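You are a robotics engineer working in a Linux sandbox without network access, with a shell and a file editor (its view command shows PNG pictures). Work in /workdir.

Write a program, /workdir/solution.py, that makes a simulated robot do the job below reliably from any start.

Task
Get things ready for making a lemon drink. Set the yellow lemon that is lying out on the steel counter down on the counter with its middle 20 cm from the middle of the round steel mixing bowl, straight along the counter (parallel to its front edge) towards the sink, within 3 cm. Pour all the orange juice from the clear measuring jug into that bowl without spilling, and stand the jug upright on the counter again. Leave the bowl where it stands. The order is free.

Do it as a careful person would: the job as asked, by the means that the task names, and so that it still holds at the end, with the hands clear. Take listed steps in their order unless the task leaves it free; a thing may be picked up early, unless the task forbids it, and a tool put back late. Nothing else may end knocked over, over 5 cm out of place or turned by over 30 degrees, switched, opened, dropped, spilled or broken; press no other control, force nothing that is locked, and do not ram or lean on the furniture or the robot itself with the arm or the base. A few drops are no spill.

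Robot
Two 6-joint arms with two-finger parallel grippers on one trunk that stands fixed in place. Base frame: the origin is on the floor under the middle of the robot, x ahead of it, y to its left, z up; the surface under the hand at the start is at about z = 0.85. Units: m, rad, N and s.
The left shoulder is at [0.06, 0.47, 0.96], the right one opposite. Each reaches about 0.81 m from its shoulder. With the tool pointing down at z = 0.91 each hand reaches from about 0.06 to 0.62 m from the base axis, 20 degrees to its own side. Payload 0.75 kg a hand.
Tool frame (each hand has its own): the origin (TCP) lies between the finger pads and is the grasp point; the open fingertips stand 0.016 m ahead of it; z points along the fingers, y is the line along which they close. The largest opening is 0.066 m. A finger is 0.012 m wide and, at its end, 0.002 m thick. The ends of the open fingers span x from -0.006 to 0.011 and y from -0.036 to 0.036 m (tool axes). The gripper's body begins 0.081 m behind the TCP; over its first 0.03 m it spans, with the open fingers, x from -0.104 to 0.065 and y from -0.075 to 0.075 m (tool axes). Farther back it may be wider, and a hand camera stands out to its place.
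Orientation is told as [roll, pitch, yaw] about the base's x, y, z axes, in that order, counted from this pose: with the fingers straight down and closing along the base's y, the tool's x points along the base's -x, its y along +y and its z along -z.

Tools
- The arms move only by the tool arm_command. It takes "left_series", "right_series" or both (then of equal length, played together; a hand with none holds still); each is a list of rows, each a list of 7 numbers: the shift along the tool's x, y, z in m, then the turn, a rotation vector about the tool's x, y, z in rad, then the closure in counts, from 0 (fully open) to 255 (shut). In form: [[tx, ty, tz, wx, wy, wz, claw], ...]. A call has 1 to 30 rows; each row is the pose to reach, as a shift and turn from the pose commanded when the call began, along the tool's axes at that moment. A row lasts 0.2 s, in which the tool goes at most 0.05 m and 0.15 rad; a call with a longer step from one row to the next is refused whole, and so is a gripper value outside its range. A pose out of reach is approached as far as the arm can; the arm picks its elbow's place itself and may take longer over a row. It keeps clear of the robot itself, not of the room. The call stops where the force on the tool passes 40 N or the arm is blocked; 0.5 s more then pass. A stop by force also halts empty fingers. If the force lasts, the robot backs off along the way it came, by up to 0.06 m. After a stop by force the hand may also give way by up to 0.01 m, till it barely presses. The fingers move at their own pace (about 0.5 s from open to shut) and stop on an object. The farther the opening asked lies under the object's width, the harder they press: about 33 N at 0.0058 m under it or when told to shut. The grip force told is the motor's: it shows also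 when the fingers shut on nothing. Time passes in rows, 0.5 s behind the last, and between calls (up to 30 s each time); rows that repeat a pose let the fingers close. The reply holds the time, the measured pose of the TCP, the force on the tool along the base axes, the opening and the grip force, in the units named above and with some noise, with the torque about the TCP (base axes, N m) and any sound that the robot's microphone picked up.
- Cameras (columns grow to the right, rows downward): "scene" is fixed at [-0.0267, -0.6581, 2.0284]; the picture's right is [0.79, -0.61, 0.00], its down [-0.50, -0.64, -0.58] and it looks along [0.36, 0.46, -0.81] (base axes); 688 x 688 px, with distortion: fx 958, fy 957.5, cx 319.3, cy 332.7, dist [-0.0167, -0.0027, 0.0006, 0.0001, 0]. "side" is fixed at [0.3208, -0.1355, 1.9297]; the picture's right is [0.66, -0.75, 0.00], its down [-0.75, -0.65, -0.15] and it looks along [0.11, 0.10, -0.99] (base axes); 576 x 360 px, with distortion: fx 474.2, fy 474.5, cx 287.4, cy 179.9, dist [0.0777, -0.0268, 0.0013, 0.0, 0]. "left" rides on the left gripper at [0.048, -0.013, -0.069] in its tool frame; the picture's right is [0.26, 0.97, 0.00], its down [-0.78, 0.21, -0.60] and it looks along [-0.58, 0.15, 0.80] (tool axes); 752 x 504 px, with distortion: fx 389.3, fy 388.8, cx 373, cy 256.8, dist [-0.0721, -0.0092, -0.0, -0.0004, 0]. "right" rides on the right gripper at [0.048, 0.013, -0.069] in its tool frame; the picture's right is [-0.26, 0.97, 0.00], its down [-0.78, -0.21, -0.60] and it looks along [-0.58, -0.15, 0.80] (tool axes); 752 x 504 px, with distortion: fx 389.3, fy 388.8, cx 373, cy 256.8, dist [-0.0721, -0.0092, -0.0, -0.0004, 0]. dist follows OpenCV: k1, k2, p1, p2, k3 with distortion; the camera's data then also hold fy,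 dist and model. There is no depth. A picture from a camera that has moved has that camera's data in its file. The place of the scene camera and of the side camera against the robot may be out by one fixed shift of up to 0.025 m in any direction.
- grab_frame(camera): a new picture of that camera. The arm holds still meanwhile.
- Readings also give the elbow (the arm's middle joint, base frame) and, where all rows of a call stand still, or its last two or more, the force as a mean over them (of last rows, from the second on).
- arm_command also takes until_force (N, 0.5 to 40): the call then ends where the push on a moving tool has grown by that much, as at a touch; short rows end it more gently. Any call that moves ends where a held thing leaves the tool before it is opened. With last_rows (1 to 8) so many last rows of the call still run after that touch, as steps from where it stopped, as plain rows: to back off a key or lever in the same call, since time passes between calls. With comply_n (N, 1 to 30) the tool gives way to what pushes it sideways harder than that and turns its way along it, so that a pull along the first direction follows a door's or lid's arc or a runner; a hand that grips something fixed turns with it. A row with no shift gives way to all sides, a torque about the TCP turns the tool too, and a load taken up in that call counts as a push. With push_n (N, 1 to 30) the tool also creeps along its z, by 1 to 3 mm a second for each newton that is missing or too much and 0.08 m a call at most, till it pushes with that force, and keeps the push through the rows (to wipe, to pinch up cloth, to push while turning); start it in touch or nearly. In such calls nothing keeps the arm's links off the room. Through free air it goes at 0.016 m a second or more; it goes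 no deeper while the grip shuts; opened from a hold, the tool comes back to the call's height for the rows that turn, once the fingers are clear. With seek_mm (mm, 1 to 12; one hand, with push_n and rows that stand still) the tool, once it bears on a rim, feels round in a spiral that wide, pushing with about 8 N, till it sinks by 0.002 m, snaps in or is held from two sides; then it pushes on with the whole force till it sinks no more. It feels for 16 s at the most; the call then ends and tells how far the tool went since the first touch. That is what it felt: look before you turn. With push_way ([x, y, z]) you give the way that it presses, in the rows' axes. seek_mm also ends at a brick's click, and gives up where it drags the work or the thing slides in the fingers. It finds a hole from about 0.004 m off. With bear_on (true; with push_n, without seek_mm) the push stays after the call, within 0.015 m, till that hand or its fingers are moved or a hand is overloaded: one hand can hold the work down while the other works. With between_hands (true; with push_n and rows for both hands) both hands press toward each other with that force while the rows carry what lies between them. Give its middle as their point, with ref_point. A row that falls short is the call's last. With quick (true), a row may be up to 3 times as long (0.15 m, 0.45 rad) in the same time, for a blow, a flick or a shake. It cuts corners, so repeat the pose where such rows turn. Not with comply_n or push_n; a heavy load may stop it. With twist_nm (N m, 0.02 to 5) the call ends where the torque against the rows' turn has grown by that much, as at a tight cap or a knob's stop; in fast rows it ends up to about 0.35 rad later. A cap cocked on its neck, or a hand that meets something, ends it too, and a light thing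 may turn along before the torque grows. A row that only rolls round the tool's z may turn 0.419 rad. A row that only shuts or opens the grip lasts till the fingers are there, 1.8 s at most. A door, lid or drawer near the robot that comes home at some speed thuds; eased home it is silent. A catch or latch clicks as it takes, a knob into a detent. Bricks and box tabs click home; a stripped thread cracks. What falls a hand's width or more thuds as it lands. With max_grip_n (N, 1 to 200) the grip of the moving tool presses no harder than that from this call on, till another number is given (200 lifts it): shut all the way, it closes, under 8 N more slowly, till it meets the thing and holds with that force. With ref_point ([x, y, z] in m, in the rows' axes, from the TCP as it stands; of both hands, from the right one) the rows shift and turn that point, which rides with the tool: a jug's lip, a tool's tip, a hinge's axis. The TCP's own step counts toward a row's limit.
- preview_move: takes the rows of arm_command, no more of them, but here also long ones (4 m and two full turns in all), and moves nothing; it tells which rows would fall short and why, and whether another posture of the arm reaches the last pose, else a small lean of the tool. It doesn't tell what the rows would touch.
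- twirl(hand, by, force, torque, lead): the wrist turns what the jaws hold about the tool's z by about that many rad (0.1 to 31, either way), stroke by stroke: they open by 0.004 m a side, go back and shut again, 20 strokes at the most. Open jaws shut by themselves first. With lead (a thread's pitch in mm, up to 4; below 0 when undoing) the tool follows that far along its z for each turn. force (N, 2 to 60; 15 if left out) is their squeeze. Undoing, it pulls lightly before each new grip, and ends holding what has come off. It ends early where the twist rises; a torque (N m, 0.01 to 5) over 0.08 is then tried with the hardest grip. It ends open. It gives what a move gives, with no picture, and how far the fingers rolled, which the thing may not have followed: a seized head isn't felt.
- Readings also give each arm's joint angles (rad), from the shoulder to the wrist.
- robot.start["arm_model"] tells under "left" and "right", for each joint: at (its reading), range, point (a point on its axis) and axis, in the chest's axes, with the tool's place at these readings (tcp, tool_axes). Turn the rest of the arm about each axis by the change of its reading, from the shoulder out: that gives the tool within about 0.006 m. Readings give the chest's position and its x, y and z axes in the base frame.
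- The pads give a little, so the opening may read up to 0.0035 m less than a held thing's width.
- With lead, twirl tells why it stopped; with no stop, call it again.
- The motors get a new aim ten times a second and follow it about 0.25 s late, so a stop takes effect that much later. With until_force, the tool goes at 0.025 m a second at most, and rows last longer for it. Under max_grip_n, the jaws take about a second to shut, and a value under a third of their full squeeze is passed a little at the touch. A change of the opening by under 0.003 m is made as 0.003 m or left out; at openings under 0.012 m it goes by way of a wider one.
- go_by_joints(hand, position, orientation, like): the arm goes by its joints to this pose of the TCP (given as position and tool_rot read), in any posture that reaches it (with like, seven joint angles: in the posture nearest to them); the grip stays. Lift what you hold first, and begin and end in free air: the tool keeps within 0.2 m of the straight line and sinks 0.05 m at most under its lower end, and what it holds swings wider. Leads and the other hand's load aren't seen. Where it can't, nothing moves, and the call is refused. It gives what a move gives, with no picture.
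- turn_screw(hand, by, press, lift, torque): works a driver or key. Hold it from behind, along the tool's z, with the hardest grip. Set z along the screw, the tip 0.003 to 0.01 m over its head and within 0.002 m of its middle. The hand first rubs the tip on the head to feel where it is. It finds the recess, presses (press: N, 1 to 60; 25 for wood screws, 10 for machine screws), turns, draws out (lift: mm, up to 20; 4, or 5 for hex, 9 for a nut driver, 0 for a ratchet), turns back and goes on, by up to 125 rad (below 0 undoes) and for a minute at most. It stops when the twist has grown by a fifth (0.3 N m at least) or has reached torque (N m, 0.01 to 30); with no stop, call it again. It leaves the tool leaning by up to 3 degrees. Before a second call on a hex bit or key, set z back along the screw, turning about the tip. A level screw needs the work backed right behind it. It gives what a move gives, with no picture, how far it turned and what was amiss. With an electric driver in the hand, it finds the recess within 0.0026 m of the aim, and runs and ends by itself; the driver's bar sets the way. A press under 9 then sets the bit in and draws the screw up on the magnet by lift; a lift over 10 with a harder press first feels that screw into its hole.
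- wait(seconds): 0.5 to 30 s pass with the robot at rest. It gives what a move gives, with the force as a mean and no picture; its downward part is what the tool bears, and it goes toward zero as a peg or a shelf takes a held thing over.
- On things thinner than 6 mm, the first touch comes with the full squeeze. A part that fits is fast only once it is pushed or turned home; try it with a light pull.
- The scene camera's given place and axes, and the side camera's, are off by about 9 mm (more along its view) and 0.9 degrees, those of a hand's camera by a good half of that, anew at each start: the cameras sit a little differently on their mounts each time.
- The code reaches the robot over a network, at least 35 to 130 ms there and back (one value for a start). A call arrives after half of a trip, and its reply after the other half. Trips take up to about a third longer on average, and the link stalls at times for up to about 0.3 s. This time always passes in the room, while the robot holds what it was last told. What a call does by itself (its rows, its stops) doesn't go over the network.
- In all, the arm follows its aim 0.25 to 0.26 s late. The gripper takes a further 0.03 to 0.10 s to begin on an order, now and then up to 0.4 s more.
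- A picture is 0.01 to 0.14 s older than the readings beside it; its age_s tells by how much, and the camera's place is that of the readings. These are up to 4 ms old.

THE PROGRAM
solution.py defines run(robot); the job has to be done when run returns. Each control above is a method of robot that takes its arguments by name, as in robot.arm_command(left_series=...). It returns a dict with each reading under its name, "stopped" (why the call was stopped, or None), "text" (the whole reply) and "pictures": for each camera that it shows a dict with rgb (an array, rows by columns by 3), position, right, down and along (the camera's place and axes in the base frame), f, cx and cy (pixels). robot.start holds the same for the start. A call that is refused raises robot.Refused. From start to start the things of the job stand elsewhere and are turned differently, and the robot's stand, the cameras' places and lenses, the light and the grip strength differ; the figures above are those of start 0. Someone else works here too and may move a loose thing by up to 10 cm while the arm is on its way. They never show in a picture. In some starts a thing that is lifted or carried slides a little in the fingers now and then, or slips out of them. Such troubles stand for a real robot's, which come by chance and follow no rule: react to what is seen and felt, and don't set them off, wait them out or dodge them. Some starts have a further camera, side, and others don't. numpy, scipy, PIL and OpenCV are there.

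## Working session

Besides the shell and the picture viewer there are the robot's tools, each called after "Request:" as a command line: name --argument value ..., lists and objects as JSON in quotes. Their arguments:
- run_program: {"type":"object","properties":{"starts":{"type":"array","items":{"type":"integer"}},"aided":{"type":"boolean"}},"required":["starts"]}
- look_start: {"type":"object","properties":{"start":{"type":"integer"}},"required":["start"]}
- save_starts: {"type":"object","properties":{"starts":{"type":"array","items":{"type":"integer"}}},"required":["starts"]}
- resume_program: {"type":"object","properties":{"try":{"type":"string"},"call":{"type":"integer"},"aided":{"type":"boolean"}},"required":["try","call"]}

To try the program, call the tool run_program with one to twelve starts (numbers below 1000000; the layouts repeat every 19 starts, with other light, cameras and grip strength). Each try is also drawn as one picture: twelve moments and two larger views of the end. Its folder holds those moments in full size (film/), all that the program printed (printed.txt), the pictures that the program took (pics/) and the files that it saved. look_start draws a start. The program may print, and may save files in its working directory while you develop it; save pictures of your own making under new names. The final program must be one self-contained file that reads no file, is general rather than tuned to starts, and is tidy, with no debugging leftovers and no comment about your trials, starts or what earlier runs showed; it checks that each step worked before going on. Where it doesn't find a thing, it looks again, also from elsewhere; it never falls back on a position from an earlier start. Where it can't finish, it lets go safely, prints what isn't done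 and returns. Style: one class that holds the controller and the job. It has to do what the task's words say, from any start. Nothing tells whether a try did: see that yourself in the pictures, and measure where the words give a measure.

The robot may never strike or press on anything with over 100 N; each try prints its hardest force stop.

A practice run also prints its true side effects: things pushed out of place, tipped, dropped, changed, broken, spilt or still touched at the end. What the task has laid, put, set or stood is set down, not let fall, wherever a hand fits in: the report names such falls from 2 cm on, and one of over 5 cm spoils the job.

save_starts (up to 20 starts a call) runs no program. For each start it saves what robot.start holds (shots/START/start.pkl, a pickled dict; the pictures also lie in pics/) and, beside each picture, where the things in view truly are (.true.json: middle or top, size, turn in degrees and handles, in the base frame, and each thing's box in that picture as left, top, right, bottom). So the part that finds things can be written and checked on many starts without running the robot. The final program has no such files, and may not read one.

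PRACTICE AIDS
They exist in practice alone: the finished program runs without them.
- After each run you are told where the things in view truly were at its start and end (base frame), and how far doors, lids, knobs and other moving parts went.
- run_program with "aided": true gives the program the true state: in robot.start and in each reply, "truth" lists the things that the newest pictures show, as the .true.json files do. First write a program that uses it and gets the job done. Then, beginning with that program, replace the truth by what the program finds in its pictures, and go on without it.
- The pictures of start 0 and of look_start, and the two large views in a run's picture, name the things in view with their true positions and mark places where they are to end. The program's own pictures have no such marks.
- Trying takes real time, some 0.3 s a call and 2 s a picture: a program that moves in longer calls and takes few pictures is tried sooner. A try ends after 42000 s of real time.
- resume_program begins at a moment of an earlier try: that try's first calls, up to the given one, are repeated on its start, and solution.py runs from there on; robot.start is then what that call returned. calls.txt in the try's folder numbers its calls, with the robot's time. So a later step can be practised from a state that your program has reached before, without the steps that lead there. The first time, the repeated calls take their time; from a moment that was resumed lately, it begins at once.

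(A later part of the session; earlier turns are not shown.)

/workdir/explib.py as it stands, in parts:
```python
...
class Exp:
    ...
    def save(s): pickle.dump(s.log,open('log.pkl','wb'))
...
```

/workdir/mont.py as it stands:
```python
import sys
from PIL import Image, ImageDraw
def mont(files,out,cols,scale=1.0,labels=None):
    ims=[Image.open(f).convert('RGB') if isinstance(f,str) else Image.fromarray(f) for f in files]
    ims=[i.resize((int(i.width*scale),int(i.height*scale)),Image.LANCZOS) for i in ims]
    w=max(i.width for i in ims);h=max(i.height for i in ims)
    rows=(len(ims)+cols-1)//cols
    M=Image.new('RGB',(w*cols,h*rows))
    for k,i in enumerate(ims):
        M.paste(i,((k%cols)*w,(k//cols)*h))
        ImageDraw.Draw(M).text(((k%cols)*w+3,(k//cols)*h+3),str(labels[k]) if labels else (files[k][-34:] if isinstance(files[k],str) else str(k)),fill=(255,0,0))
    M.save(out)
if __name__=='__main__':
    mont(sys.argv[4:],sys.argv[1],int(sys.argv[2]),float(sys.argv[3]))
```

Request:
run_program --starts '[200,201,202,203,204,205,206,207,208,209,210,211]' --aided false

```text
start 200: the program ran to its end; ended at 192 s after 86 calls; force stops 0; side effects: none; picture: runs/029_start200/film.png
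truly, at the start (base frame, m): lemon middle [0.337, -0.041, 0.878], turned -166.0 degrees; steel counter top top [0.625, -0.33, 0.85], turned -90.0 degrees; printed measuring jug middle [0.334, -0.268, 0.922], turned -59.0 degrees; steel mixing bowl middle [0.485, 0.189, 0.912], turned -90.0 degrees; nail brush middle [0.56, -0.4, 0.867], turned -102.0 degrees; dish brush middle [0.57, -0.59, 0.87], turned -86.0 degrees; scouring pad middle [0.6, 0.47, 0.855]
truly, at the end (base frame, m): lemon middle [0.492, -0.009, 0.878], turned -136.0 degrees; steel counter top top [0.625, -0.33, 0.85], turned -90.0 degrees; printed measuring jug middle [0.392, -0.292, 0.922], turned -58.0 degrees; steel mixing bowl middle [0.485, 0.189, 0.912], turned -90.0 degrees; scouring pad middle [0.6, 0.47, 0.855]
truly, parts that move: kitchen scale tare button slides from 0 (shut) to 2 (open) mm: -0 at the start, -0 to -0 on the way, -0 at the end

start 201: the program ran to its end; ended at 206 s after 92 calls; force stops 0; side effects: none; picture: runs/029_start201/film.png
truly, at the start (base frame, m): lemon middle [0.356, -0.099, 0.878], turned 106.0 degrees; steel counter top top [0.625, -0.38, 0.85], turned -90.0 degrees; printed measuring jug middle [0.465, -0.29, 0.922], turned 12.0 degrees; steel mixing bowl middle [0.478, 0.142, 0.912], turned -90.0 degrees; nail brush middle [0.548, -0.45, 0.867], turned -102.0 degrees; scouring pad middle [0.6, 0.42, 0.855]; dish brush middle [0.558, -0.64, 0.87], turned -86.0 degrees
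truly, at the end (base frame, m): lemon middle [0.475, -0.061, 0.878], turned 46.0 degrees; steel counter top top [0.625, -0.38, 0.85], turned -90.0 degrees; printed measuring jug middle [0.464, -0.279, 0.922], turned 13.0 degrees; steel mixing bowl middle [0.478, 0.142, 0.912], turned -90.0 degrees; scouring pad middle [0.6, 0.42, 0.855]
truly, parts that move: sanitiser bottle trigger turns from 0 (shut) to 20 (open) degrees: -0 at the start, -0 to -0 on the way, -0 at the end; kitchen scale tare button slides from 0 (shut) to 2 (open) mm: -0 at the start, -0 to -0 on the way, -0 at the end; fridge power switch turns from -9 (shut) to 9 (open) degrees: 9 at the start, 9 to 9 on the way, 9 at the end; fridge thermostat dial turns from -60 (shut) to 60 (open) degrees: 0 at the start, 0 to 0 on the way, 0 at the end; first fridge door turns from 0 (shut) to 105 (open) degrees: 0 at the start, 0 to 0 on the way, 0 at the end

start 202: the program ran to its end; ended at 212 s after 98 calls; force stops 0; side effects: none; picture: runs/029_start202/film.png
truly, at the start (base frame, m): lemon middle [0.394, -0.043, 0.878], turned -72.0 degrees; steel counter top top [0.625, -0.33, 0.85], turned -90.0 degrees; printed measuring jug middle [0.39, -0.253, 0.922], turned 73.0 degrees; steel mixing bowl middle [0.459, 0.213, 0.912], turned -90.0 degrees; nail brush middle [0.56, -0.388, 0.867], turned -102.0 degrees; dish brush middle [0.57, -0.578, 0.87], turned -86.0 degrees; scouring pad middle [0.6, 0.47, 0.855]
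truly, at the end (base frame, m): lemon middle [0.459, 0.013, 0.878], turned -90.0 degrees; steel counter top top [0.625, -0.33, 0.85], turned -90.0 degrees; printed measuring jug middle [0.388, -0.254, 0.922], turned 79.0 degrees; steel mixing bowl middle [0.459, 0.213, 0.912], turned -90.0 degrees; scouring pad middle [0.6, 0.47, 0.855]
truly, parts that move: fridge power switch turns from -9 (shut) to 9 (open) degrees: 9 at the start, 9 to 9 on the way, 9 at the end; kitchen scale tare button slides from 0 (shut) to 2 (open) mm: -0 at the start, -0 to -0 on the way, -0 at the end; fridge thermostat dial turns from -60 (shut) to 60 (open) degrees: 0 at the start, 0 to 0 on the way, 0 at the end; first fridge door turns from 0 (shut) to 105 (open) degrees: 0 at the start, 0 to 0 on the way, 0 at the end

start 203: the program ran to its end; ended at 269 s after 113 calls; force stops 0; side effects: none; picture: runs/029_start203/film.png
truly, at the start (base frame, m): lemon middle [0.392, -0.129, 0.878], turned -69.0 degrees; steel counter top top [0.625, -0.43, 0.85], turned -90.0 degrees; printed measuring jug middle [0.492, -0.309, 0.922], turned -71.0 degrees; steel mixing bowl middle [0.466, 0.1, 0.912], turned -90.0 degrees; nail brush middle [0.56, -0.5, 0.867], turned -102.0 degrees; scouring pad middle [0.6, 0.37, 0.855]
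truly, at the end (base frame, m): lemon middle [0.474, -0.1, 0.878], turned -131.0 degrees; steel counter top top [0.625, -0.43, 0.85], turned -90.0 degrees; printed measuring jug middle [0.409, -0.33, 0.922], turned -46.0 degrees; steel mixing bowl middle [0.466, 0.1, 0.912], turned -90.0 degrees; scouring pad middle [0.6, 0.37, 0.855]
truly, parts that move: sanitiser bottle trigger turns from 0 (shut) to 20 (open) degrees: -0 at the start, -0 to -0 on the way, -0 at the end; kitchen scale tare button slides from 0 (shut) to 2 (open) mm: -0 at the start, -0 to -0 on the way, -0 at the end; first fridge door turns from 0 (shut) to 105 (open) degrees: 0 at the start, 0 to 0 on the way, 0 at the end

start 204: the program ran to its end; ended at 291 s after 119 calls; force stops 0; side effects: none; picture: runs/029_start204/film.png
truly, at the start (base frame, m): lemon middle [0.435, -0.147, 0.878], turned -115.0 degrees; steel counter top top [0.675, -0.43, 0.85], turned -90.0 degrees; printed measuring jug middle [0.422, -0.371, 0.922], turned 122.0 degrees; steel mixing bowl middle [0.506, 0.096, 0.912], turned -90.0 degrees; nail brush middle [0.594, -0.5, 0.867], turned -102.0 degrees
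truly, at the end (base frame, m): lemon middle [0.514, -0.102, 0.878], turned -132.0 degrees; steel counter top top [0.675, -0.43, 0.85], turned -90.0 degrees; printed measuring jug middle [0.427, -0.376, 0.922], turned 136.0 degrees; steel mixing bowl middle [0.506, 0.096, 0.912], turned -90.0 degrees
truly, parts that move: fridge power switch turns from -9 (shut) to 9 (open) degrees: 9 at the start, 9 to 9 on the way, 9 at the end; kitchen scale tare button slides from 0 (shut) to 2 (open) mm: -0 at the start, -0 to -0 on the way, -0 at the end; first fridge door turns from 0 (shut) to 105 (open) degrees: 0 at the start, 0 to 0 on the way, 0 at the end; fridge thermostat dial turns from -60 (shut) to 60 (open) degrees: 0 at the start, 0 to 0 on the way, 0 at the end
pour_juice: the jug stands awkwardly for the wrist

start 205: the program ran to its end; ended at 205 s after 83 calls; force stops 0; side effects: none; picture: runs/029_start205/film.png
truly, at the start (base frame, m): lemon middle [0.35, -0.047, 0.878], turned -50.0 degrees; steel counter top top [0.675, -0.33, 0.85], turned -90.0 degrees; printed measuring jug middle [0.446, -0.242, 0.922], turned 169.0 degrees; steel mixing bowl middle [0.503, 0.174, 0.912], turned -90.0 degrees; nail brush middle [0.597, -0.4, 0.867], turned -102.0 degrees; dish brush middle [0.607, -0.59, 0.87], turned -86.0 degrees
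truly, at the end (base frame, m): lemon middle [0.506, -0.026, 0.878], turned -133.0 degrees; steel counter top top [0.675, -0.33, 0.85], turned -90.0 degrees; printed measuring jug middle [0.45, -0.238, 0.922], turned 171.0 degrees; steel mixing bowl middle [0.503, 0.174, 0.912], turned -90.0 degrees
truly, parts that move: fridge power switch turns from -9 (shut) to 9 (open) degrees: 9 at the start, 9 to 9 on the way, 9 at the end; fridge thermostat dial turns from -60 (shut) to 60 (open) degrees: 0 at the start, 0 to 0 on the way, 0 at the end; first fridge door turns from 0 (shut) to 105 (open) degrees: 0 at the start, 0 to 0 on the way, 0 at the end; kitchen scale tare button slides from 0 (shut) to 2 (open) mm: -0 at the start, -0 to -0 on the way, -0 at the end

start 206: the program ran to its end; ended at 204 s after 84 calls; force stops 0; side effects: none; picture: runs/029_start206/film.png
truly, at the start (base frame, m): lemon middle [0.439, -0.035, 0.878], turned -61.0 degrees; steel counter top top [0.675, -0.33, 0.85], turned -90.0 degrees; printed measuring jug middle [0.419, -0.177, 0.922], turned 168.0 degrees; steel mixing bowl middle [0.518, 0.207, 0.912], turned -90.0 degrees; nail brush middle [0.626, -0.4, 0.867], turned -102.0 degrees
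truly, at the end (base frame, m): lemon middle [0.524, 0.012, 0.878], turned -116.0 degrees; printed measuring jug middle [0.443, -0.239, 0.922], turned 167.0 degrees; steel mixing bowl middle [0.518, 0.207, 0.912], turned -90.0 degrees
truly, parts that move: fridge power switch turns from -9 (shut) to 9 (open) degrees: 9 at the start, 9 to 9 on the way, 9 at the end; fridge thermostat dial turns from -60 (shut) to 60 (open) degrees: 0 at the start, 0 to 0 on the way, 0 at the end; first fridge door turns from 0 (shut) to 105 (open) degrees: 0 at the start, 0 to 0 on the way, 0 at the end

start 207: the program ran to its end; ended at 197 s after 88 calls; force stops 0; side effects: none; picture: runs/029_start207/film.png
truly, at the start (base frame, m): lemon middle [0.389, -0.1, 0.878], turned -90.0 degrees; steel counter top top [0.675, -0.43, 0.85], turned -90.0 degrees; printed measuring jug middle [0.451, -0.426, 0.922], turned -114.0 degrees; steel mixing bowl middle [0.502, 0.101, 0.912], turned -90.0 degrees
truly, at the end (base frame, m): lemon middle [0.508, -0.094, 0.878], turned -132.0 degrees; steel counter top top [0.675, -0.43, 0.85], turned -90.0 degrees; printed measuring jug middle [0.448, -0.419, 0.922], turned -117.0 degrees; steel mixing bowl middle [0.502, 0.101, 0.912], turned -90.0 degrees
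truly, parts that move: kitchen scale tare button slides from 0 (shut) to 2 (open) mm: -0 at the start, -0 to -0 on the way, -0 at the end; fridge power switch turns from -9 (shut) to 9 (open) degrees: 9 at the start, 9 to 9 on the way, 9 at the end; fridge thermostat dial turns from -60 (shut) to 60 (open) degrees: 0 at the start, 0 to 0 on the way, 0 at the end; first fridge door turns from 0 (shut) to 105 (open) degrees: 0 at the start, 0 to 0 on the way, 0 at the end

start 208: the program ran to its end; ended at 199 s after 88 calls; force stops 0; side effects: none; picture: runs/029_start208/film.png
truly, at the start (base frame, m): lemon middle [0.304, -0.05, 0.878], turned -90.0 degrees; steel counter top top [0.625, -0.38, 0.85], turned -90.0 degrees; printed measuring jug middle [0.374, -0.369, 0.922], turned 93.0 degrees; steel mixing bowl middle [0.465, 0.17, 0.912], turned -90.0 degrees; scouring pad middle [0.6, 0.42, 0.855]
truly, at the end (base frame, m): lemon middle [0.467, -0.019, 0.878], turned -133.0 degrees; steel counter top top [0.625, -0.38, 0.85], turned -90.0 degrees; printed measuring jug middle [0.378, -0.374, 0.922], turned 95.0 degrees; steel mixing bowl middle [0.465, 0.17, 0.912], turned -90.0 degrees; scouring pad middle [0.6, 0.42, 0.855]
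truly, parts that move: kitchen scale tare button slides from 0 (shut) to 2 (open) mm: -0 at the start, -0 to -0 on the way, -0 at the end; first fridge door turns from 0 (shut) to 105 (open) degrees: 0 at the start, 0 to 0 on the way, 0 at the end

start 209: the program ran to its end; ended at 205 s after 96 calls; force stops 0; side effects: none; picture: runs/029_start209/film.png
truly, at the start (base frame, m): lemon middle [0.372, -0.073, 0.878], turned -173.0 degrees; steel counter top top [0.625, -0.38, 0.85], turned -90.0 degrees; printed measuring jug middle [0.512, -0.251, 0.922], turned -142.0 degrees; steel mixing bowl middle [0.486, 0.18, 0.912], turned -90.0 degrees; nail brush middle [0.56, -0.45, 0.867], turned -102.0 degrees; scouring pad middle [0.6, 0.42, 0.855]; dish brush middle [0.57, -0.64, 0.87], turned -86.0 degrees
truly, at the end (base frame, m): lemon middle [0.493, -0.013, 0.878], turned -132.0 degrees; steel counter top top [0.625, -0.38, 0.85], turned -90.0 degrees; printed measuring jug middle [0.514, -0.243, 0.922], turned -146.0 degrees; steel mixing bowl middle [0.486, 0.18, 0.912], turned -90.0 degrees; scouring pad middle [0.6, 0.42, 0.855]
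truly, parts that move: kitchen scale tare button slides from 0 (shut) to 2 (open) mm: -0 at the start, -0 to -0 on the way, -0 at the end; first fridge door turns from 0 (shut) to 105 (open) degrees: 0 at the start, 0 to 0 on the way, 0 at the end

start 210: the program ran to its end; ended at 217 s after 91 calls; force stops 0; side effects: none; picture: runs/029_start210/film.png
truly, at the start (base frame, m): lemon middle [0.314, -0.042, 0.878], turned -102.0 degrees; steel counter top top [0.625, -0.33, 0.85], turned -90.0 degrees; printed measuring jug middle [0.323, -0.283, 0.922], turned 72.0 degrees; steel mixing bowl middle [0.471, 0.209, 0.912], turned -90.0 degrees; nail brush middle [0.543, -0.4, 0.867], turned -102.0 degrees; dish brush middle [0.553, -0.59, 0.87], turned -86.0 degrees; scouring pad middle [0.6, 0.47, 0.855]
truly, at the end (base frame, m): lemon middle [0.476, 0.009, 0.878], turned -135.0 degrees; steel counter top top [0.625, -0.33, 0.85], turned -90.0 degrees; printed measuring jug middle [0.323, -0.282, 0.922], turned 73.0 degrees; steel mixing bowl middle [0.471, 0.209, 0.912], turned -90.0 degrees; scouring pad middle [0.6, 0.47, 0.855]
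truly, parts that move: sanitiser bottle trigger turns from 0 (shut) to 20 (open) degrees: -0 at the start, -0 to -0 on the way, -0 at the end; kitchen scale tare button slides from 0 (shut) to 2 (open) mm: -0 at the start, -0 to -0 on the way, -0 at the end; fridge power switch turns from -9 (shut) to 9 (open) degrees: 9 at the start, 9 to 9 on the way, 9 at the end; fridge thermostat dial turns from -60 (shut) to 60 (open) degrees: 0 at the start, 0 to 0 on the way, 0 at the end; first fridge door turns from 0 (shut) to 105 (open) degrees: 0 at the start, 0 to 0 on the way, 0 at the end

start 211: the program ran to its end; ended at 257 s after 115 calls; force stops 0; side effects: none; picture: runs/029_start211/film.png
truly, at the start (base frame, m): lemon middle [0.369, -0.124, 0.878], turned -46.0 degrees; steel counter top top [0.625, -0.43, 0.85], turned -90.0 degrees; printed measuring jug middle [0.345, -0.326, 0.922], turned 50.0 degrees; steel mixing bowl middle [0.487, 0.105, 0.912], turned -90.0 degrees; scouring pad middle [0.6, 0.37, 0.855]
truly, at the end (base frame, m): lemon middle [0.492, -0.094, 0.878], turned 101.0 degrees; steel counter top top [0.625, -0.43, 0.85], turned -90.0 degrees; printed measuring jug middle [0.341, -0.324, 0.922], turned 49.0 degrees; steel mixing bowl middle [0.487, 0.105, 0.912], turned -90.0 degrees; scouring pad middle [0.6, 0.37, 0.855]
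truly, parts that move: kitchen scale tare button slides from 0 (shut) to 2 (open) mm: -0 at the start, -0 to -0 on the way, -0 at the end; fridge power switch turns from -9 (shut) to 9 (open) degrees: 9 at the start, 9 to 9 on the way, 9 at the end; fridge thermostat dial turns from -60 (shut) to 60 (open) degrees: 0 at the start, 0 to 0 on the way, 0 at the end; first fridge door turns from 0 (shut) to 105 (open) degrees: 0 at the start, 0 to 0 on the way, 0 at the end
```

```bash
cd /workdir && md5sum solution.py bak/solution_029.py && cat ends.py && python3 ends.py 029 && for d in runs/029_*; do echo "$d: $(cat $d/printed.txt 2>/dev/null | tr '\n' '|')"; done; ls runs/029_start200 runs/029_start200/film
python3 - <<'E'
import numpy as np
d={200:((.492,-.009),(.485,.189)),201:((.475,-.061),(.478,.142)),202:((.459,.013),(.459,.213)),203:((.474,-.1),(.466,.1)),204:((.514,-.102),(.506,.096)),205:((.506,-.026),(.503,.174)),206:((.524,.012),(.518,.207)),207:((.508,-.094),(.502,.101)),208:((.467,-.019),(.465,.17)),209:((.493,-.013),(.486,.18)),210:((.476,.009),(.471,.209)),211:((.492,-.094),(.487,.105))}
for k,(l,b) in d.items(): print(k,k%19,round(1000*np.linalg.norm(np.array(l)-np.array(b)-[0,-.2]),1),'mm')
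E
```

```text
2087327425e10c872641f7731e107f0c  solution.py
2087327425e10c872641f7731e107f0c  bak/solution_029.py
import sys,glob,numpy as np
from PIL import Image
from mont import mont
ims=[];labs=[]
for d in sorted(glob.glob(f'runs/{sys.argv[1]}*'),key=lambda d:int(d.split('start')[1])):
    im=Image.open(d+'/film.png').convert('RGB')
    ims.append(np.array(im.crop((120,600,1280,1000))));labs.append(d[5:])
mont(ims,'v/ends.png',2,.75,labs)
runs/029_start200: 
runs/029_start201: 
runs/029_start202: 
runs/029_start203: 
runs/029_start204: pour_juice: the jug stands awkwardly for the wrist|
runs/029_start205: 
runs/029_start206: 
runs/029_start207: 
runs/029_start208: 
runs/029_start209: 
runs/029_start210: 
runs/029_start211: 
runs/029_start200:
calls.txt
film
film.png
pics
printed.txt
solution.py

runs/029_start200/film:
00_0s.png
01_17s.png
02_30s.png
03_54s.png
04_69s.png
05_81s.png
06_94s.png
07_113s.png
08_130s.png
09_155s.png
10_173s.png
11_192s.png
200 10 7.3 mm
201 11 4.2 mm
202 12 0.0 mm
203 13 8.0 mm
204 14 8.2 mm
205 15 3.0 mm
206 16 7.8 mm
207 17 7.8 mm
208 18 11.2 mm
209 0 9.9 mm
210 1 5.0 mm
211 2 5.1 mm
```

View /workdir/v/ends.png

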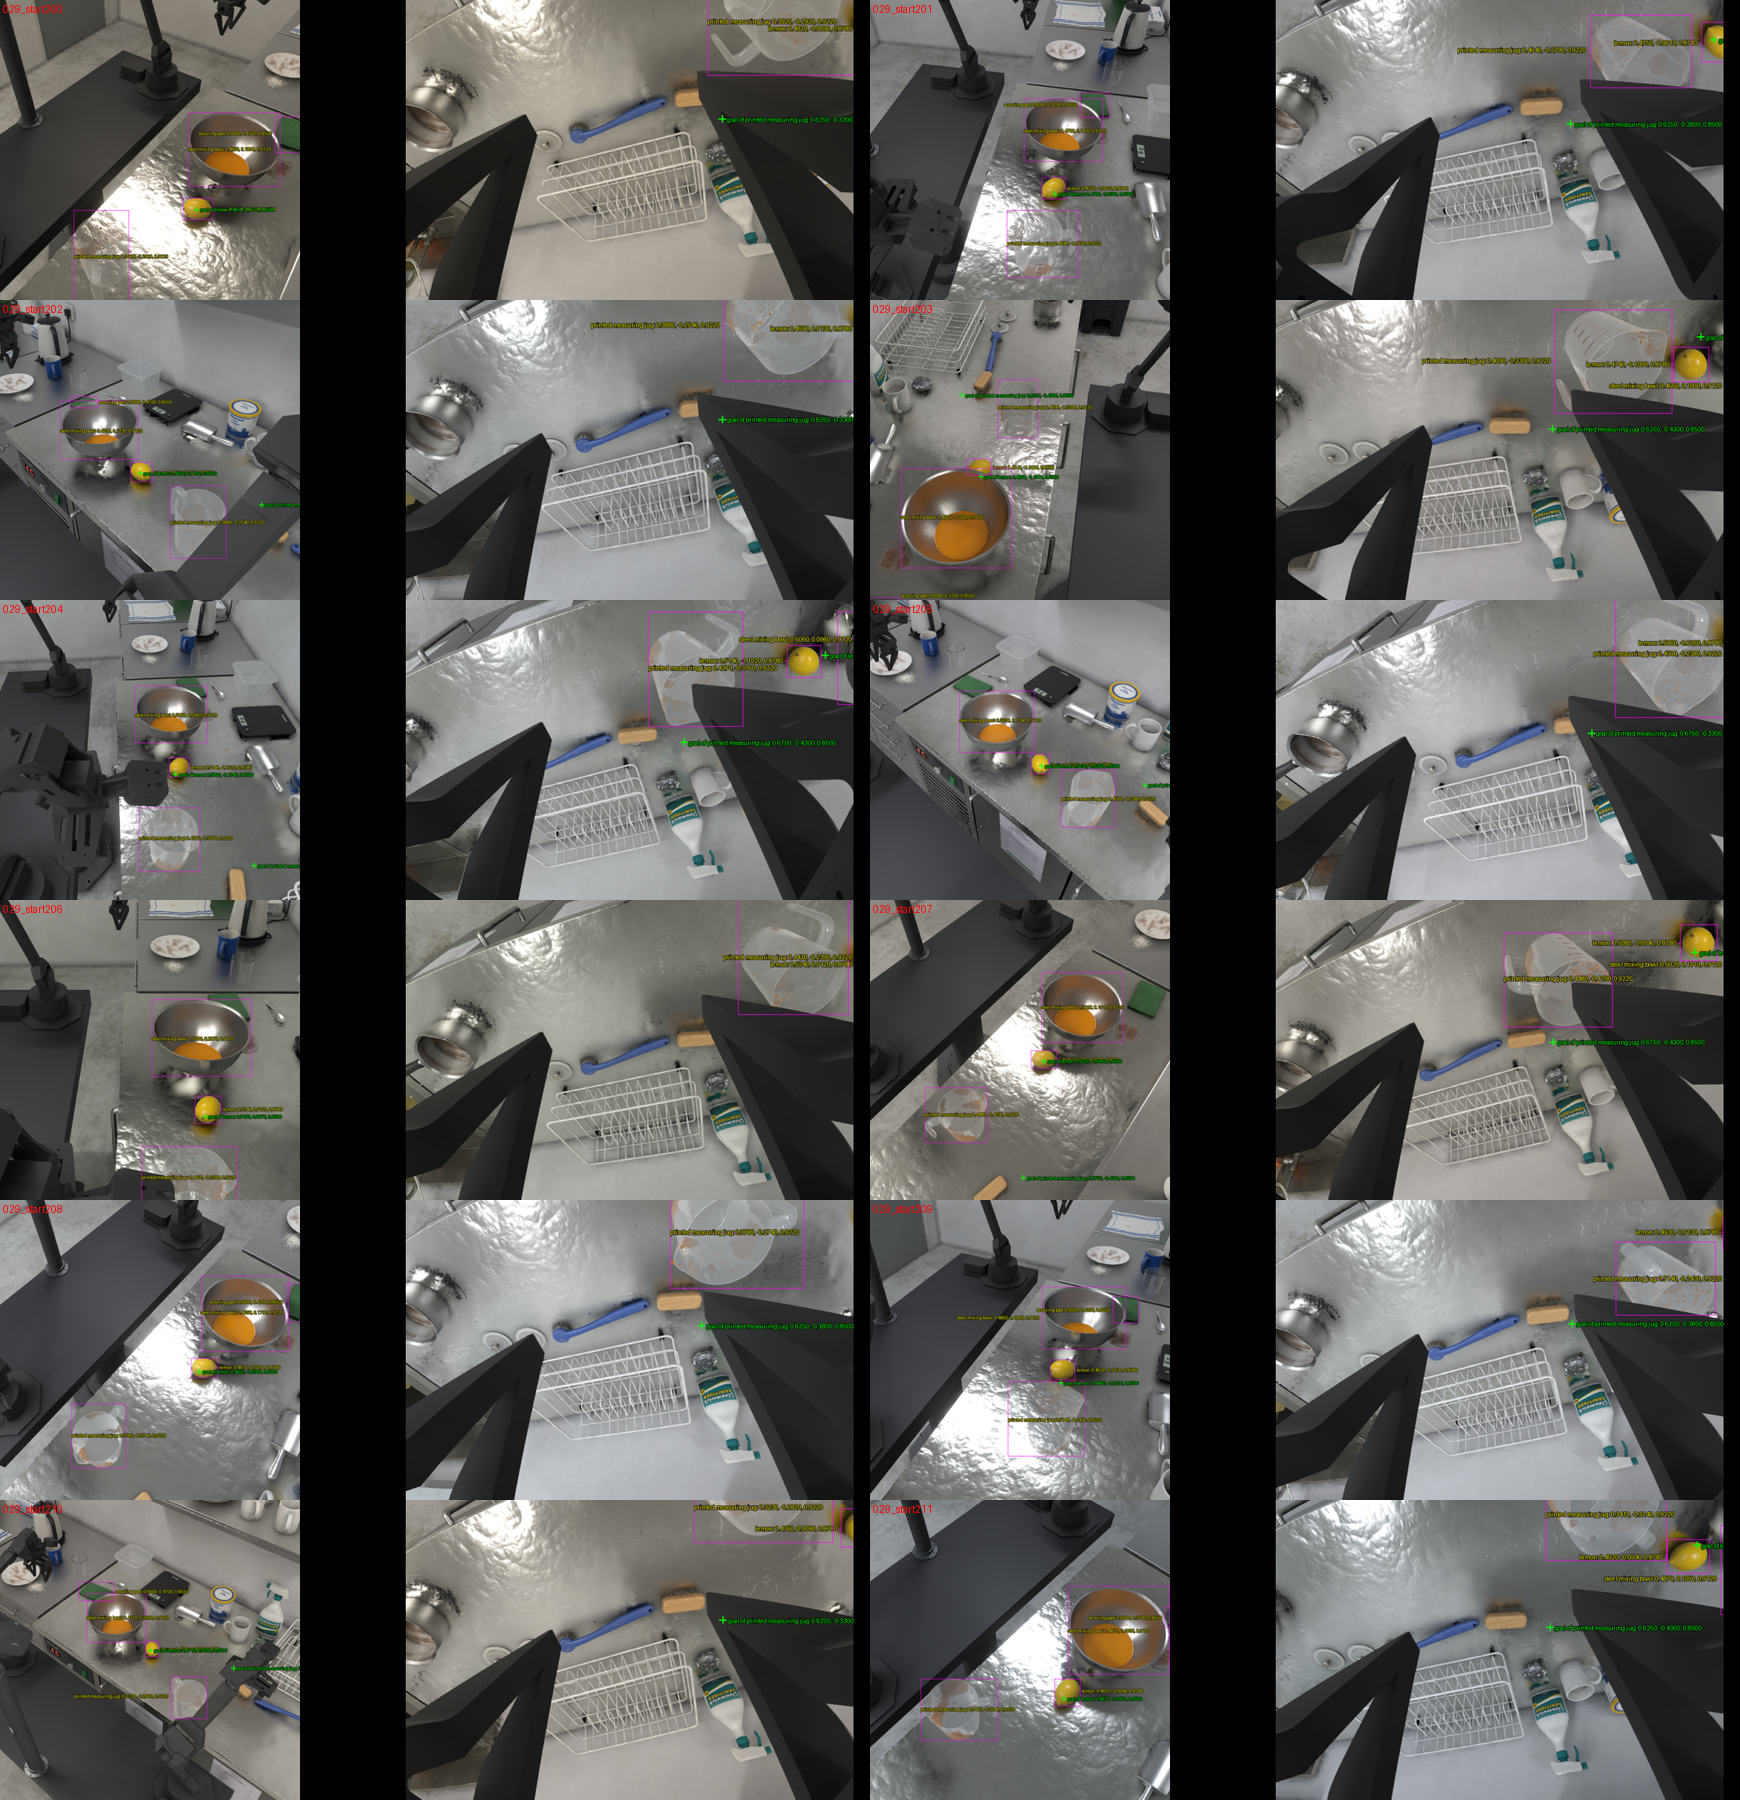

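Request:
run_program --starts '[212,213,214,215,216,217,218]' --aided false

```text
start 212: the program ran to its end; ended at 180 s after 84 calls; force stops 0; side effects: none; picture: runs/030_start212/film.png
truly, at the start (base frame, m): lemon middle [0.329, -0.076, 0.878], turned -178.0 degrees; steel counter top top [0.625, -0.38, 0.85], turned -90.0 degrees; printed measuring jug middle [0.454, -0.226, 0.922], turned -79.0 degrees; steel mixing bowl middle [0.473, 0.159, 0.912], turned -90.0 degrees; nail brush middle [0.56, -0.45, 0.867], turned -102.0 degrees; scouring pad middle [0.6, 0.42, 0.855]; dish brush middle [0.57, -0.64, 0.87], turned -86.0 degrees
truly, at the end (base frame, m): lemon middle [0.473, -0.034, 0.878], turned -137.0 degrees; steel counter top top [0.625, -0.38, 0.85], turned -90.0 degrees; printed measuring jug middle [0.392, -0.254, 0.922], turned -83.0 degrees; steel mixing bowl middle [0.473, 0.159, 0.912], turned -90.0 degrees; scouring pad middle [0.6, 0.42, 0.855]
truly, parts that move: kitchen scale tare button slides from 0 (shut) to 2 (open) mm: -0 at the start, -0 to -0 on the way, -0 at the end; fridge thermostat dial turns from -60 (shut) to 60 (open) degrees: 0 at the start, 0 to 0 on the way, 0 at the end; first fridge door turns from 0 (shut) to 105 (open) degrees: 0 at the start, 0 to 0 on the way, 0 at the end

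start 213: the program ran to its end; ended at 191 s after 92 calls; force stops 0; side effects: none; picture: runs/030_start213/film.png
truly, at the start (base frame, m): lemon middle [0.32, -0.1, 0.878], turned -90.0 degrees; steel counter top top [0.625, -0.43, 0.85], turned -90.0 degrees; printed measuring jug middle [0.368, -0.459, 0.922], turned 10.0 degrees; steel mixing bowl middle [0.461, 0.087, 0.912], turned -90.0 degrees; scouring pad middle [0.6, 0.37, 0.855]
truly, at the end (base frame, m): lemon middle [0.459, -0.108, 0.878], turned -105.0 degrees; steel counter top top [0.625, -0.43, 0.85], turned -90.0 degrees; printed measuring jug middle [0.368, -0.457, 0.922], turned 10.0 degrees; steel mixing bowl middle [0.461, 0.087, 0.912], turned -90.0 degrees; scouring pad middle [0.6, 0.37, 0.855]
truly, parts that move: kitchen scale tare button slides from 0 (shut) to 2 (open) mm: -0 at the start, -0 to -0 on the way, -0 at the end; first fridge door turns from 0 (shut) to 105 (open) degrees: 0 at the start, 0 to 0 on the way, 0 at the end

start 214: the program ran to its end; ended at 196 s after 89 calls; force stops 0; side effects: none; picture: runs/030_start214/film.png
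truly, at the start (base frame, m): lemon middle [0.318, 0.014, 0.878], turned 171.0 degrees; steel counter top top [0.625, -0.28, 0.85], turned -90.0 degrees; printed measuring jug middle [0.38, -0.196, 0.922], turned 86.0 degrees; steel mixing bowl middle [0.473, 0.23, 0.912], turned -90.0 degrees; nail brush middle [0.56, -0.35, 0.867], turned -102.0 degrees; dish brush middle [0.57, -0.54, 0.87], turned -86.0 degrees; scouring pad middle [0.6, 0.52, 0.855]
truly, at the end (base frame, m): lemon middle [0.479, 0.03, 0.878], turned -135.0 degrees; steel counter top top [0.625, -0.28, 0.85], turned -90.0 degrees; printed measuring jug middle [0.38, -0.199, 0.922], turned 87.0 degrees; steel mixing bowl middle [0.473, 0.23, 0.912], turned -90.0 degrees; scouring pad middle [0.6, 0.52, 0.855]
truly, parts that move: fridge thermostat dial turns from -60 (shut) to 60 (open) degrees: 0 at the start, 0 to 0 on the way, 0 at the end; first fridge door turns from 0 (shut) to 105 (open) degrees: 0 at the start, 0 to 0 on the way, 0 at the end; kitchen scale tare button slides from 0 (shut) to 2 (open) mm: -0 at the start, -0 to -0 on the way, -0 at the end

start 215: the program ran to its end; ended at 204 s after 91 calls; force stops 0; side effects: none; picture: runs/030_start215/film.png
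truly, at the start (base frame, m): lemon middle [0.406, -0.094, 0.878], turned -123.0 degrees; steel counter top top [0.675, -0.38, 0.85], turned -90.0 degrees; printed measuring jug middle [0.439, -0.298, 0.922], turned 58.0 degrees; steel mixing bowl middle [0.506, 0.194, 0.912], turned -90.0 degrees; nail brush middle [0.61, -0.45, 0.867], turned -102.0 degrees
truly, at the end (base frame, m): lemon middle [0.51, 0.002, 0.878], turned -136.0 degrees; steel counter top top [0.675, -0.38, 0.85], turned -90.0 degrees; printed measuring jug middle [0.434, -0.302, 0.922], turned 51.0 degrees; steel mixing bowl middle [0.506, 0.194, 0.912], turned -90.0 degrees
truly, parts that move: fridge power switch turns from -9 (shut) to 9 (open) degrees: 9 at the start, 9 to 9 on the way, 9 at the end; fridge thermostat dial turns from -60 (shut) to 60 (open) degrees: 0 at the start, 0 to 0 on the way, 0 at the end; first fridge door turns from 0 (shut) to 105 (open) degrees: 0 at the start, 0 to 0 on the way, 0 at the end; kitchen scale tare button slides from 0 (shut) to 2 (open) mm: -0 at the start, -0 to -0 on the way, -0 at the end

start 216: the program ran to its end; ended at 204 s after 96 calls; force stops 0; side effects: none; picture: runs/030_start216/film.png
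truly, at the start (base frame, m): lemon middle [0.349, -0.094, 0.878], turned -27.0 degrees; steel counter top top [0.625, -0.38, 0.85], turned -90.0 degrees; printed measuring jug middle [0.412, -0.388, 0.922], turned -56.0 degrees; steel mixing bowl middle [0.481, 0.197, 0.912], turned -90.0 degrees; nail brush middle [0.55, -0.45, 0.867], turned -102.0 degrees; scouring pad middle [0.6, 0.42, 0.855]; dish brush middle [0.56, -0.64, 0.87], turned -86.0 degrees
truly, at the end (base frame, m): lemon middle [0.482, -0.009, 0.878], turned 44.0 degrees; steel counter top top [0.625, -0.38, 0.85], turned -90.0 degrees; printed measuring jug middle [0.404, -0.385, 0.922], turned -58.0 degrees; steel mixing bowl middle [0.481, 0.197, 0.912], turned -90.0 degrees; scouring pad middle [0.6, 0.42, 0.855]
truly, parts that move: sanitiser bottle trigger turns from 0 (shut) to 20 (open) degrees: -0 at the start, -0 to -0 on the way, -0 at the end; kitchen scale tare button slides from 0 (shut) to 2 (open) mm: -0 at the start, -0 to -0 on the way, -0 at the end; fridge thermostat dial turns from -60 (shut) to 60 (open) degrees: 0 at the start, 0 to 0 on the way, 0 at the end; first fridge door turns from 0 (shut) to 105 (open) degrees: 0 at the start, 0 to 0 on the way, 0 at the end

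start 217: the program ran to its end; ended at 195 s after 86 calls; force stops 0; side effects: none; picture: runs/030_start217/film.png
truly, at the start (base frame, m): lemon middle [0.402, -0.146, 0.878], turned 91.0 degrees; steel counter top top [0.625, -0.43, 0.85], turned -90.0 degrees; printed measuring jug middle [0.352, -0.397, 0.922], turned 9.0 degrees; steel mixing bowl middle [0.456, 0.093, 0.912], turned -90.0 degrees; scouring pad middle [0.6, 0.37, 0.855]
truly, at the end (base frame, m): lemon middle [0.449, -0.113, 0.878], turned 45.0 degrees; steel counter top top [0.625, -0.43, 0.85], turned -90.0 degrees; printed measuring jug middle [0.35, -0.395, 0.922], turned 8.0 degrees; steel mixing bowl middle [0.456, 0.093, 0.912], turned -90.0 degrees; scouring pad middle [0.6, 0.37, 0.855]
truly, parts that move: kitchen scale tare button slides from 0 (shut) to 2 (open) mm: -0 at the start, -0 to -0 on the way, -0 at the end

start 218: the program ran to its end; ended at 193 s after 88 calls; force stops 0; side effects: none; picture: runs/030_start218/film.png
truly, at the start (base frame, m): lemon middle [0.436, -0.022, 0.878], turned -126.0 degrees; steel counter top top [0.675, -0.33, 0.85], turned -90.0 degrees; printed measuring jug middle [0.552, -0.202, 0.922], turned 60.0 degrees; steel mixing bowl middle [0.537, 0.207, 0.912], turned -90.0 degrees; nail brush middle [0.618, -0.4, 0.867], turned -102.0 degrees
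truly, at the end (base frame, m): lemon middle [0.543, 0.008, 0.878], turned -137.0 degrees; steel counter top top [0.675, -0.33, 0.85], turned -90.0 degrees; printed measuring jug middle [0.549, -0.201, 0.922], turned 58.0 degrees; steel mixing bowl middle [0.537, 0.207, 0.912], turned -90.0 degrees
truly, parts that move: kitchen scale tare button slides from 0 (shut) to 2 (open) mm: -0 at the start, -0 to -0 on the way, -0 at the end; fridge power switch turns from -9 (shut) to 9 (open) degrees: 9 at the start, 9 to 9 on the way, 9 at the end; fridge thermostat dial turns from -60 (shut) to 60 (open) degrees: 0 at the start, 0 to 0 on the way, 0 at the end; first fridge door turns from 0 (shut) to 105 (open) degrees: 0 at the start, 0 to 0 on the way, 0 at the end
```

```bash
cd /workdir && md5sum solution.py runs/029_start200/solution.py runs/030_start218/solution.py && python3 ends.py 030 && for d in runs/030_*; do echo "$d: $(cat $d/printed.txt 2>/dev/null | tr '\n' '|')"; done
python3 - <<'E'
import numpy as np
d={212:((.473,-.034),(.473,.159)),213:((.459,-.108),(.461,.087)),214:((.479,.03),(.473,.23)),215:((.51,.002),(.506,.194)),216:((.482,-.009),(.481,.197)),217:((.449,-.113),(.456,.093)),218:((.543,.008),(.537,.207))}
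for k,(l,b) in d.items(): print(k,k%19,round(1000*np.linalg.norm(np.array(l)-np.array(b)-[0,-.2]),1),'mm')
E
echo; head -c 1500 runs/029_start203/calls.txt; echo; grep -il -E "slid|slip|left the tool|thud|stopped" runs/029_*/calls.txt runs/030_*/calls.txt
```

```text
2087327425e10c872641f7731e107f0c  solution.py
2087327425e10c872641f7731e107f0c  runs/029_start200/solution.py
2087327425e10c872641f7731e107f0c  runs/030_start218/solution.py
runs/030_start212: 
runs/030_start213: 
runs/030_start214: 
runs/030_start215: 
runs/030_start216: 
runs/030_start217: 
runs/030_start218: 
212 3 7.0 mm
213 4 5.4 mm
214 5 6.0 mm
215 6 8.9 mm
216 7 6.1 mm
217 8 9.2 mm
218 9 6.1 mm

1 6.9 s arm_command
2 7.0 s grab_frame
3 12.0 s grab_frame
4 12.2 s grab_frame
5 17.3 s arm_command
6 17.4 s grab_frame
7 24.6 s arm_command
8 24.7 s grab_frame
9 33.2 s arm_command
10 36.1 s arm_command
11 37.0 s arm_command
12 37.0 s grab_frame
13 51.1 s arm_command
14 51.2 s grab_frame
15 65.0 s arm_command
16 65.7 s arm_command
17 65.8 s grab_frame
18 77.2 s arm_command
19 78.0 s arm_command
20 79.7 s arm_command
21 80.7 s arm_command
22 81.5 s arm_command
23 82.3 s arm_command
24 84.5 s arm_command
25 85.5 s arm_command
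26 88.0 s arm_command
27 88.8 s arm_command
28 90.2 s arm_command
29 92.1 s arm_command
30 93.5 s arm_command
31 95.7 s arm_command
32 95.7 s grab_frame
33 100.0 s arm_command
34 100.1 s grab_frame
35 108.8 s arm_command
36 111.4 s arm_command
37 112.2 s arm_command
38 112.2 s grab_frame
39 124.6 s arm_command
40 125.3 s arm_command
41 125.4 s grab_frame
42 133.6 s arm_command
43 133.7 s grab_frame
44 141.3 s arm_command
45 143.0 s arm_command
46 143.1 s grab_frame
47 143.2 s grab_frame
48 148.5 s arm_command
49 149.6 s arm_command
50 153.3 s arm_command
51 154.2 s arm_command
52 154.2 s grab_frame
53 154.4 s grab_frame
54 158.6 s arm_command
55 160.8 s arm_command
56 162.9 s arm_command
57 165.1 s arm_command
58 167.2 s arm_command
59 169.4 s arm_command
60 171.6 s arm_command
61 173.7 s arm_command
62 175.9 s arm_command
63 178.2 s arm_command
64 180.4 s arm_command
65 184.9 s wait
66 185.9 s arm_command
67 186.8 s arm_command
68 187.6 s arm_command
69 
```

View /workdir/v/ends.png

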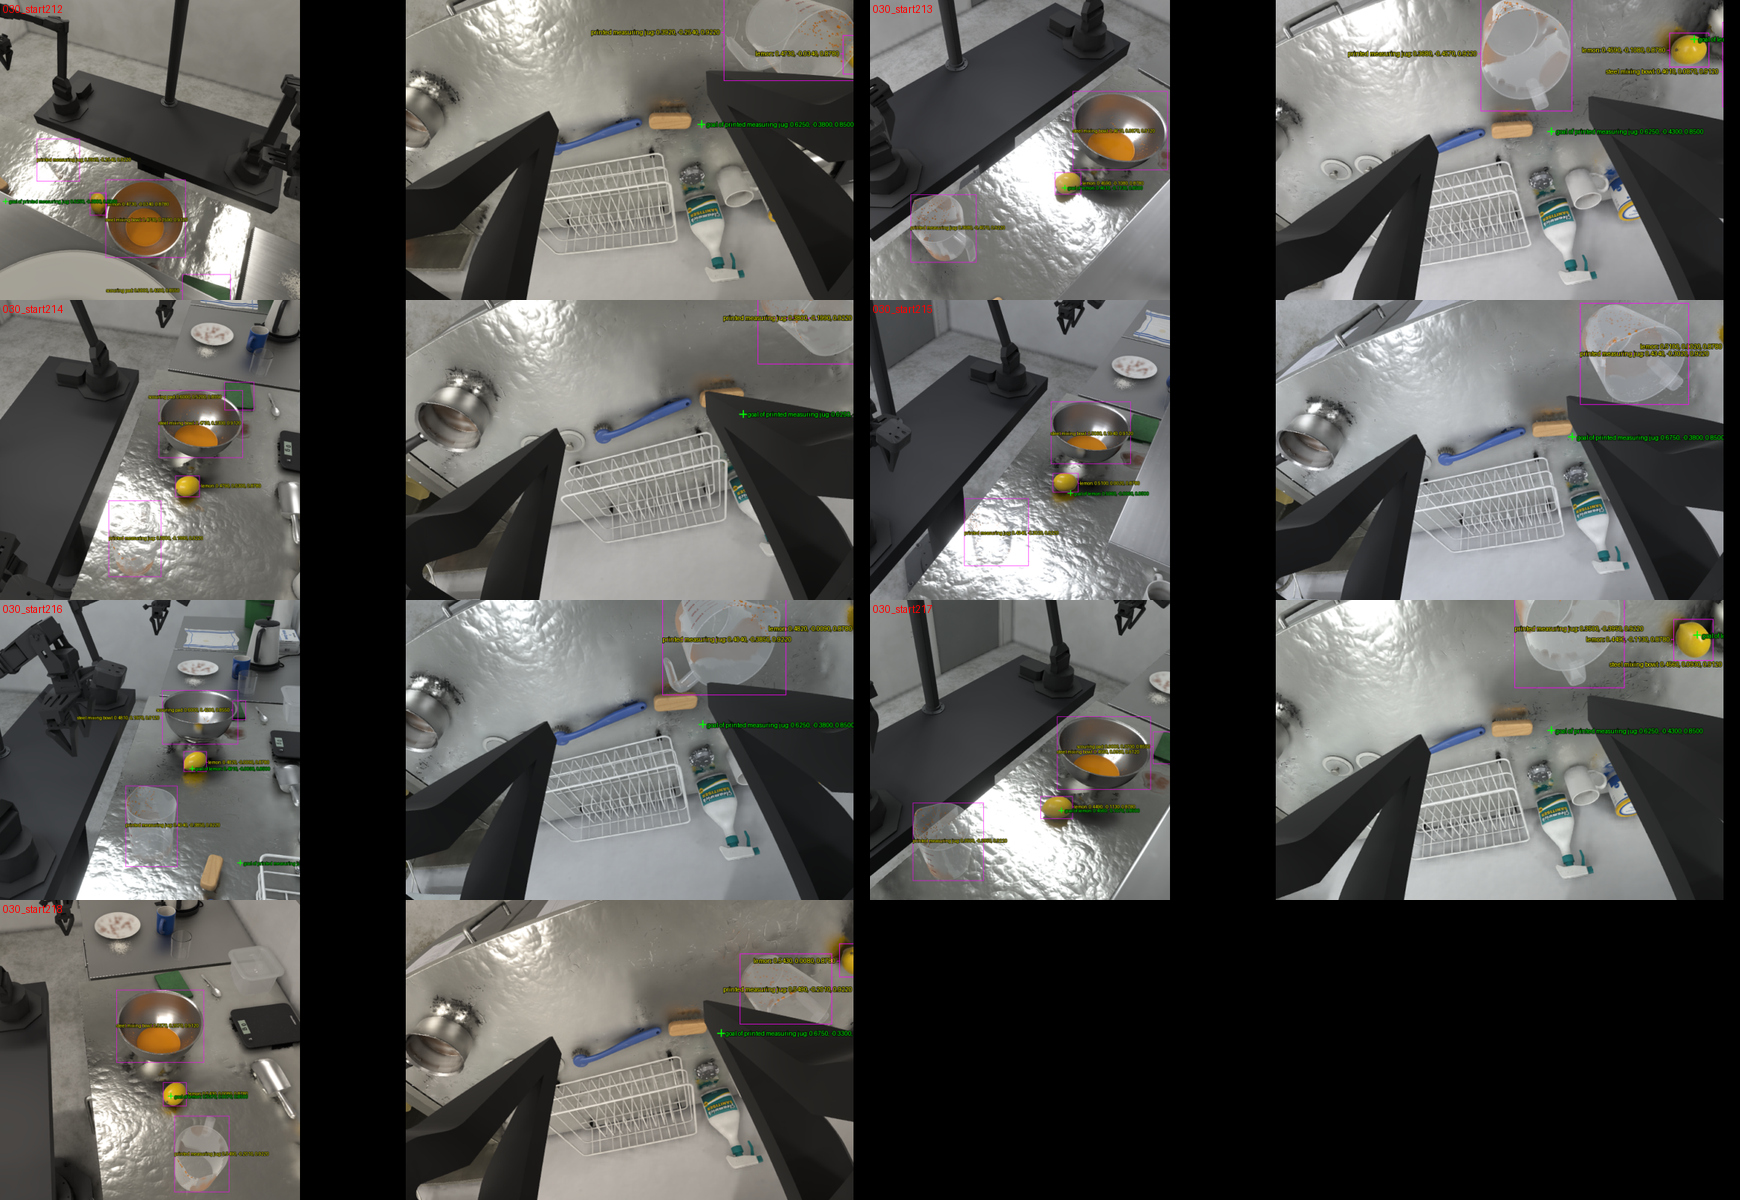

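```bash
cd /workdir && ls runs/030_start216/pics | tail -12; echo; for d in runs/029_start211 runs/029_start203 runs/029_start204; do echo $d; ls $d/pics | grep -E 'png|jpg' | tr '\n' ' '; echo; done
python3 - <<'E'
import glob
from PIL import Image
s=[f for f in sorted(glob.glob('/workdir/runs/030_start216/pics/*side*')) if f.endswith(('png','jpg'))]
a,b=Image.open(s[0]).convert('RGB'),Image.open(s[-1]).convert('RGB')
im=Image.new('RGB',(a.width*2,a.height));im.paste(a,(0,0));im.paste(b,(a.width,0));im.save('/workdir/v/s216.png');print(s[0],s[-1])
E
```

```text
083_side.json
083_side.png
086_right.json
086_right.png
090_right.json
090_right.png
094_right.json
094_right.png
116_scene.json
116_scene.png
117_side.json
117_side.png

runs/029_start211
000_left.png 000_right.png 000_scene.png 000_side.png 002_right.png 003_scene.png 004_side.png 007_right.png 010_right.png 015_right.png 018_right.png 021_right.png 025_scene.png 026_side.png 033_scene.png 034_side.png 063_scene.png 064_side.png 077_right.png 079_scene.png 080_side.png 083_right.png 086_right.png 090_right.png 109_scene.png 110_side.png 112_scene.png 113_side.png 115_right.png 119_right.png 121_right.png 137_scene.png 138_side.png 
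runs/029_start203
000_left.png 000_right.png 000_scene.png 000_side.png 003_right.png 004_scene.png 005_side.png 008_right.png 011_right.png 016_right.png 019_right.png 023_right.png 042_right.png 045_right.png 050_right.png 054_right.png 057_right.png 061_scene.png 062_side.png 068_scene.png 069_side.png 096_scene.png 097_side.png 109_right.png 111_scene.png 112_side.png 115_right.png 117_right.png 120_right.png 135_scene.png 136_side.png 
runs/029_start204
000_left.png 000_right.png 000_scene.png 000_side.png 003_right.png 004_scene.png 005_side.png 008_right.png 011_right.png 014_scene.png 015_side.png 018_right.png 021_right.png 024_right.png 041_scene.png 042_side.png 044_right.png 047_right.png 052_right.png 055_right.png 059_right.png 075_right.png 078_right.png 083_right.png 086_right.png 090_right.png 096_scene.png 097_side.png 103_scene.png 104_side.png 130_scene.png 131_side.png 142_right.png 144_scene.png 145_side.png 
/workdir/runs/030_start216/pics/000_side.png /workdir/runs/030_start216/pics/117_side.png
```

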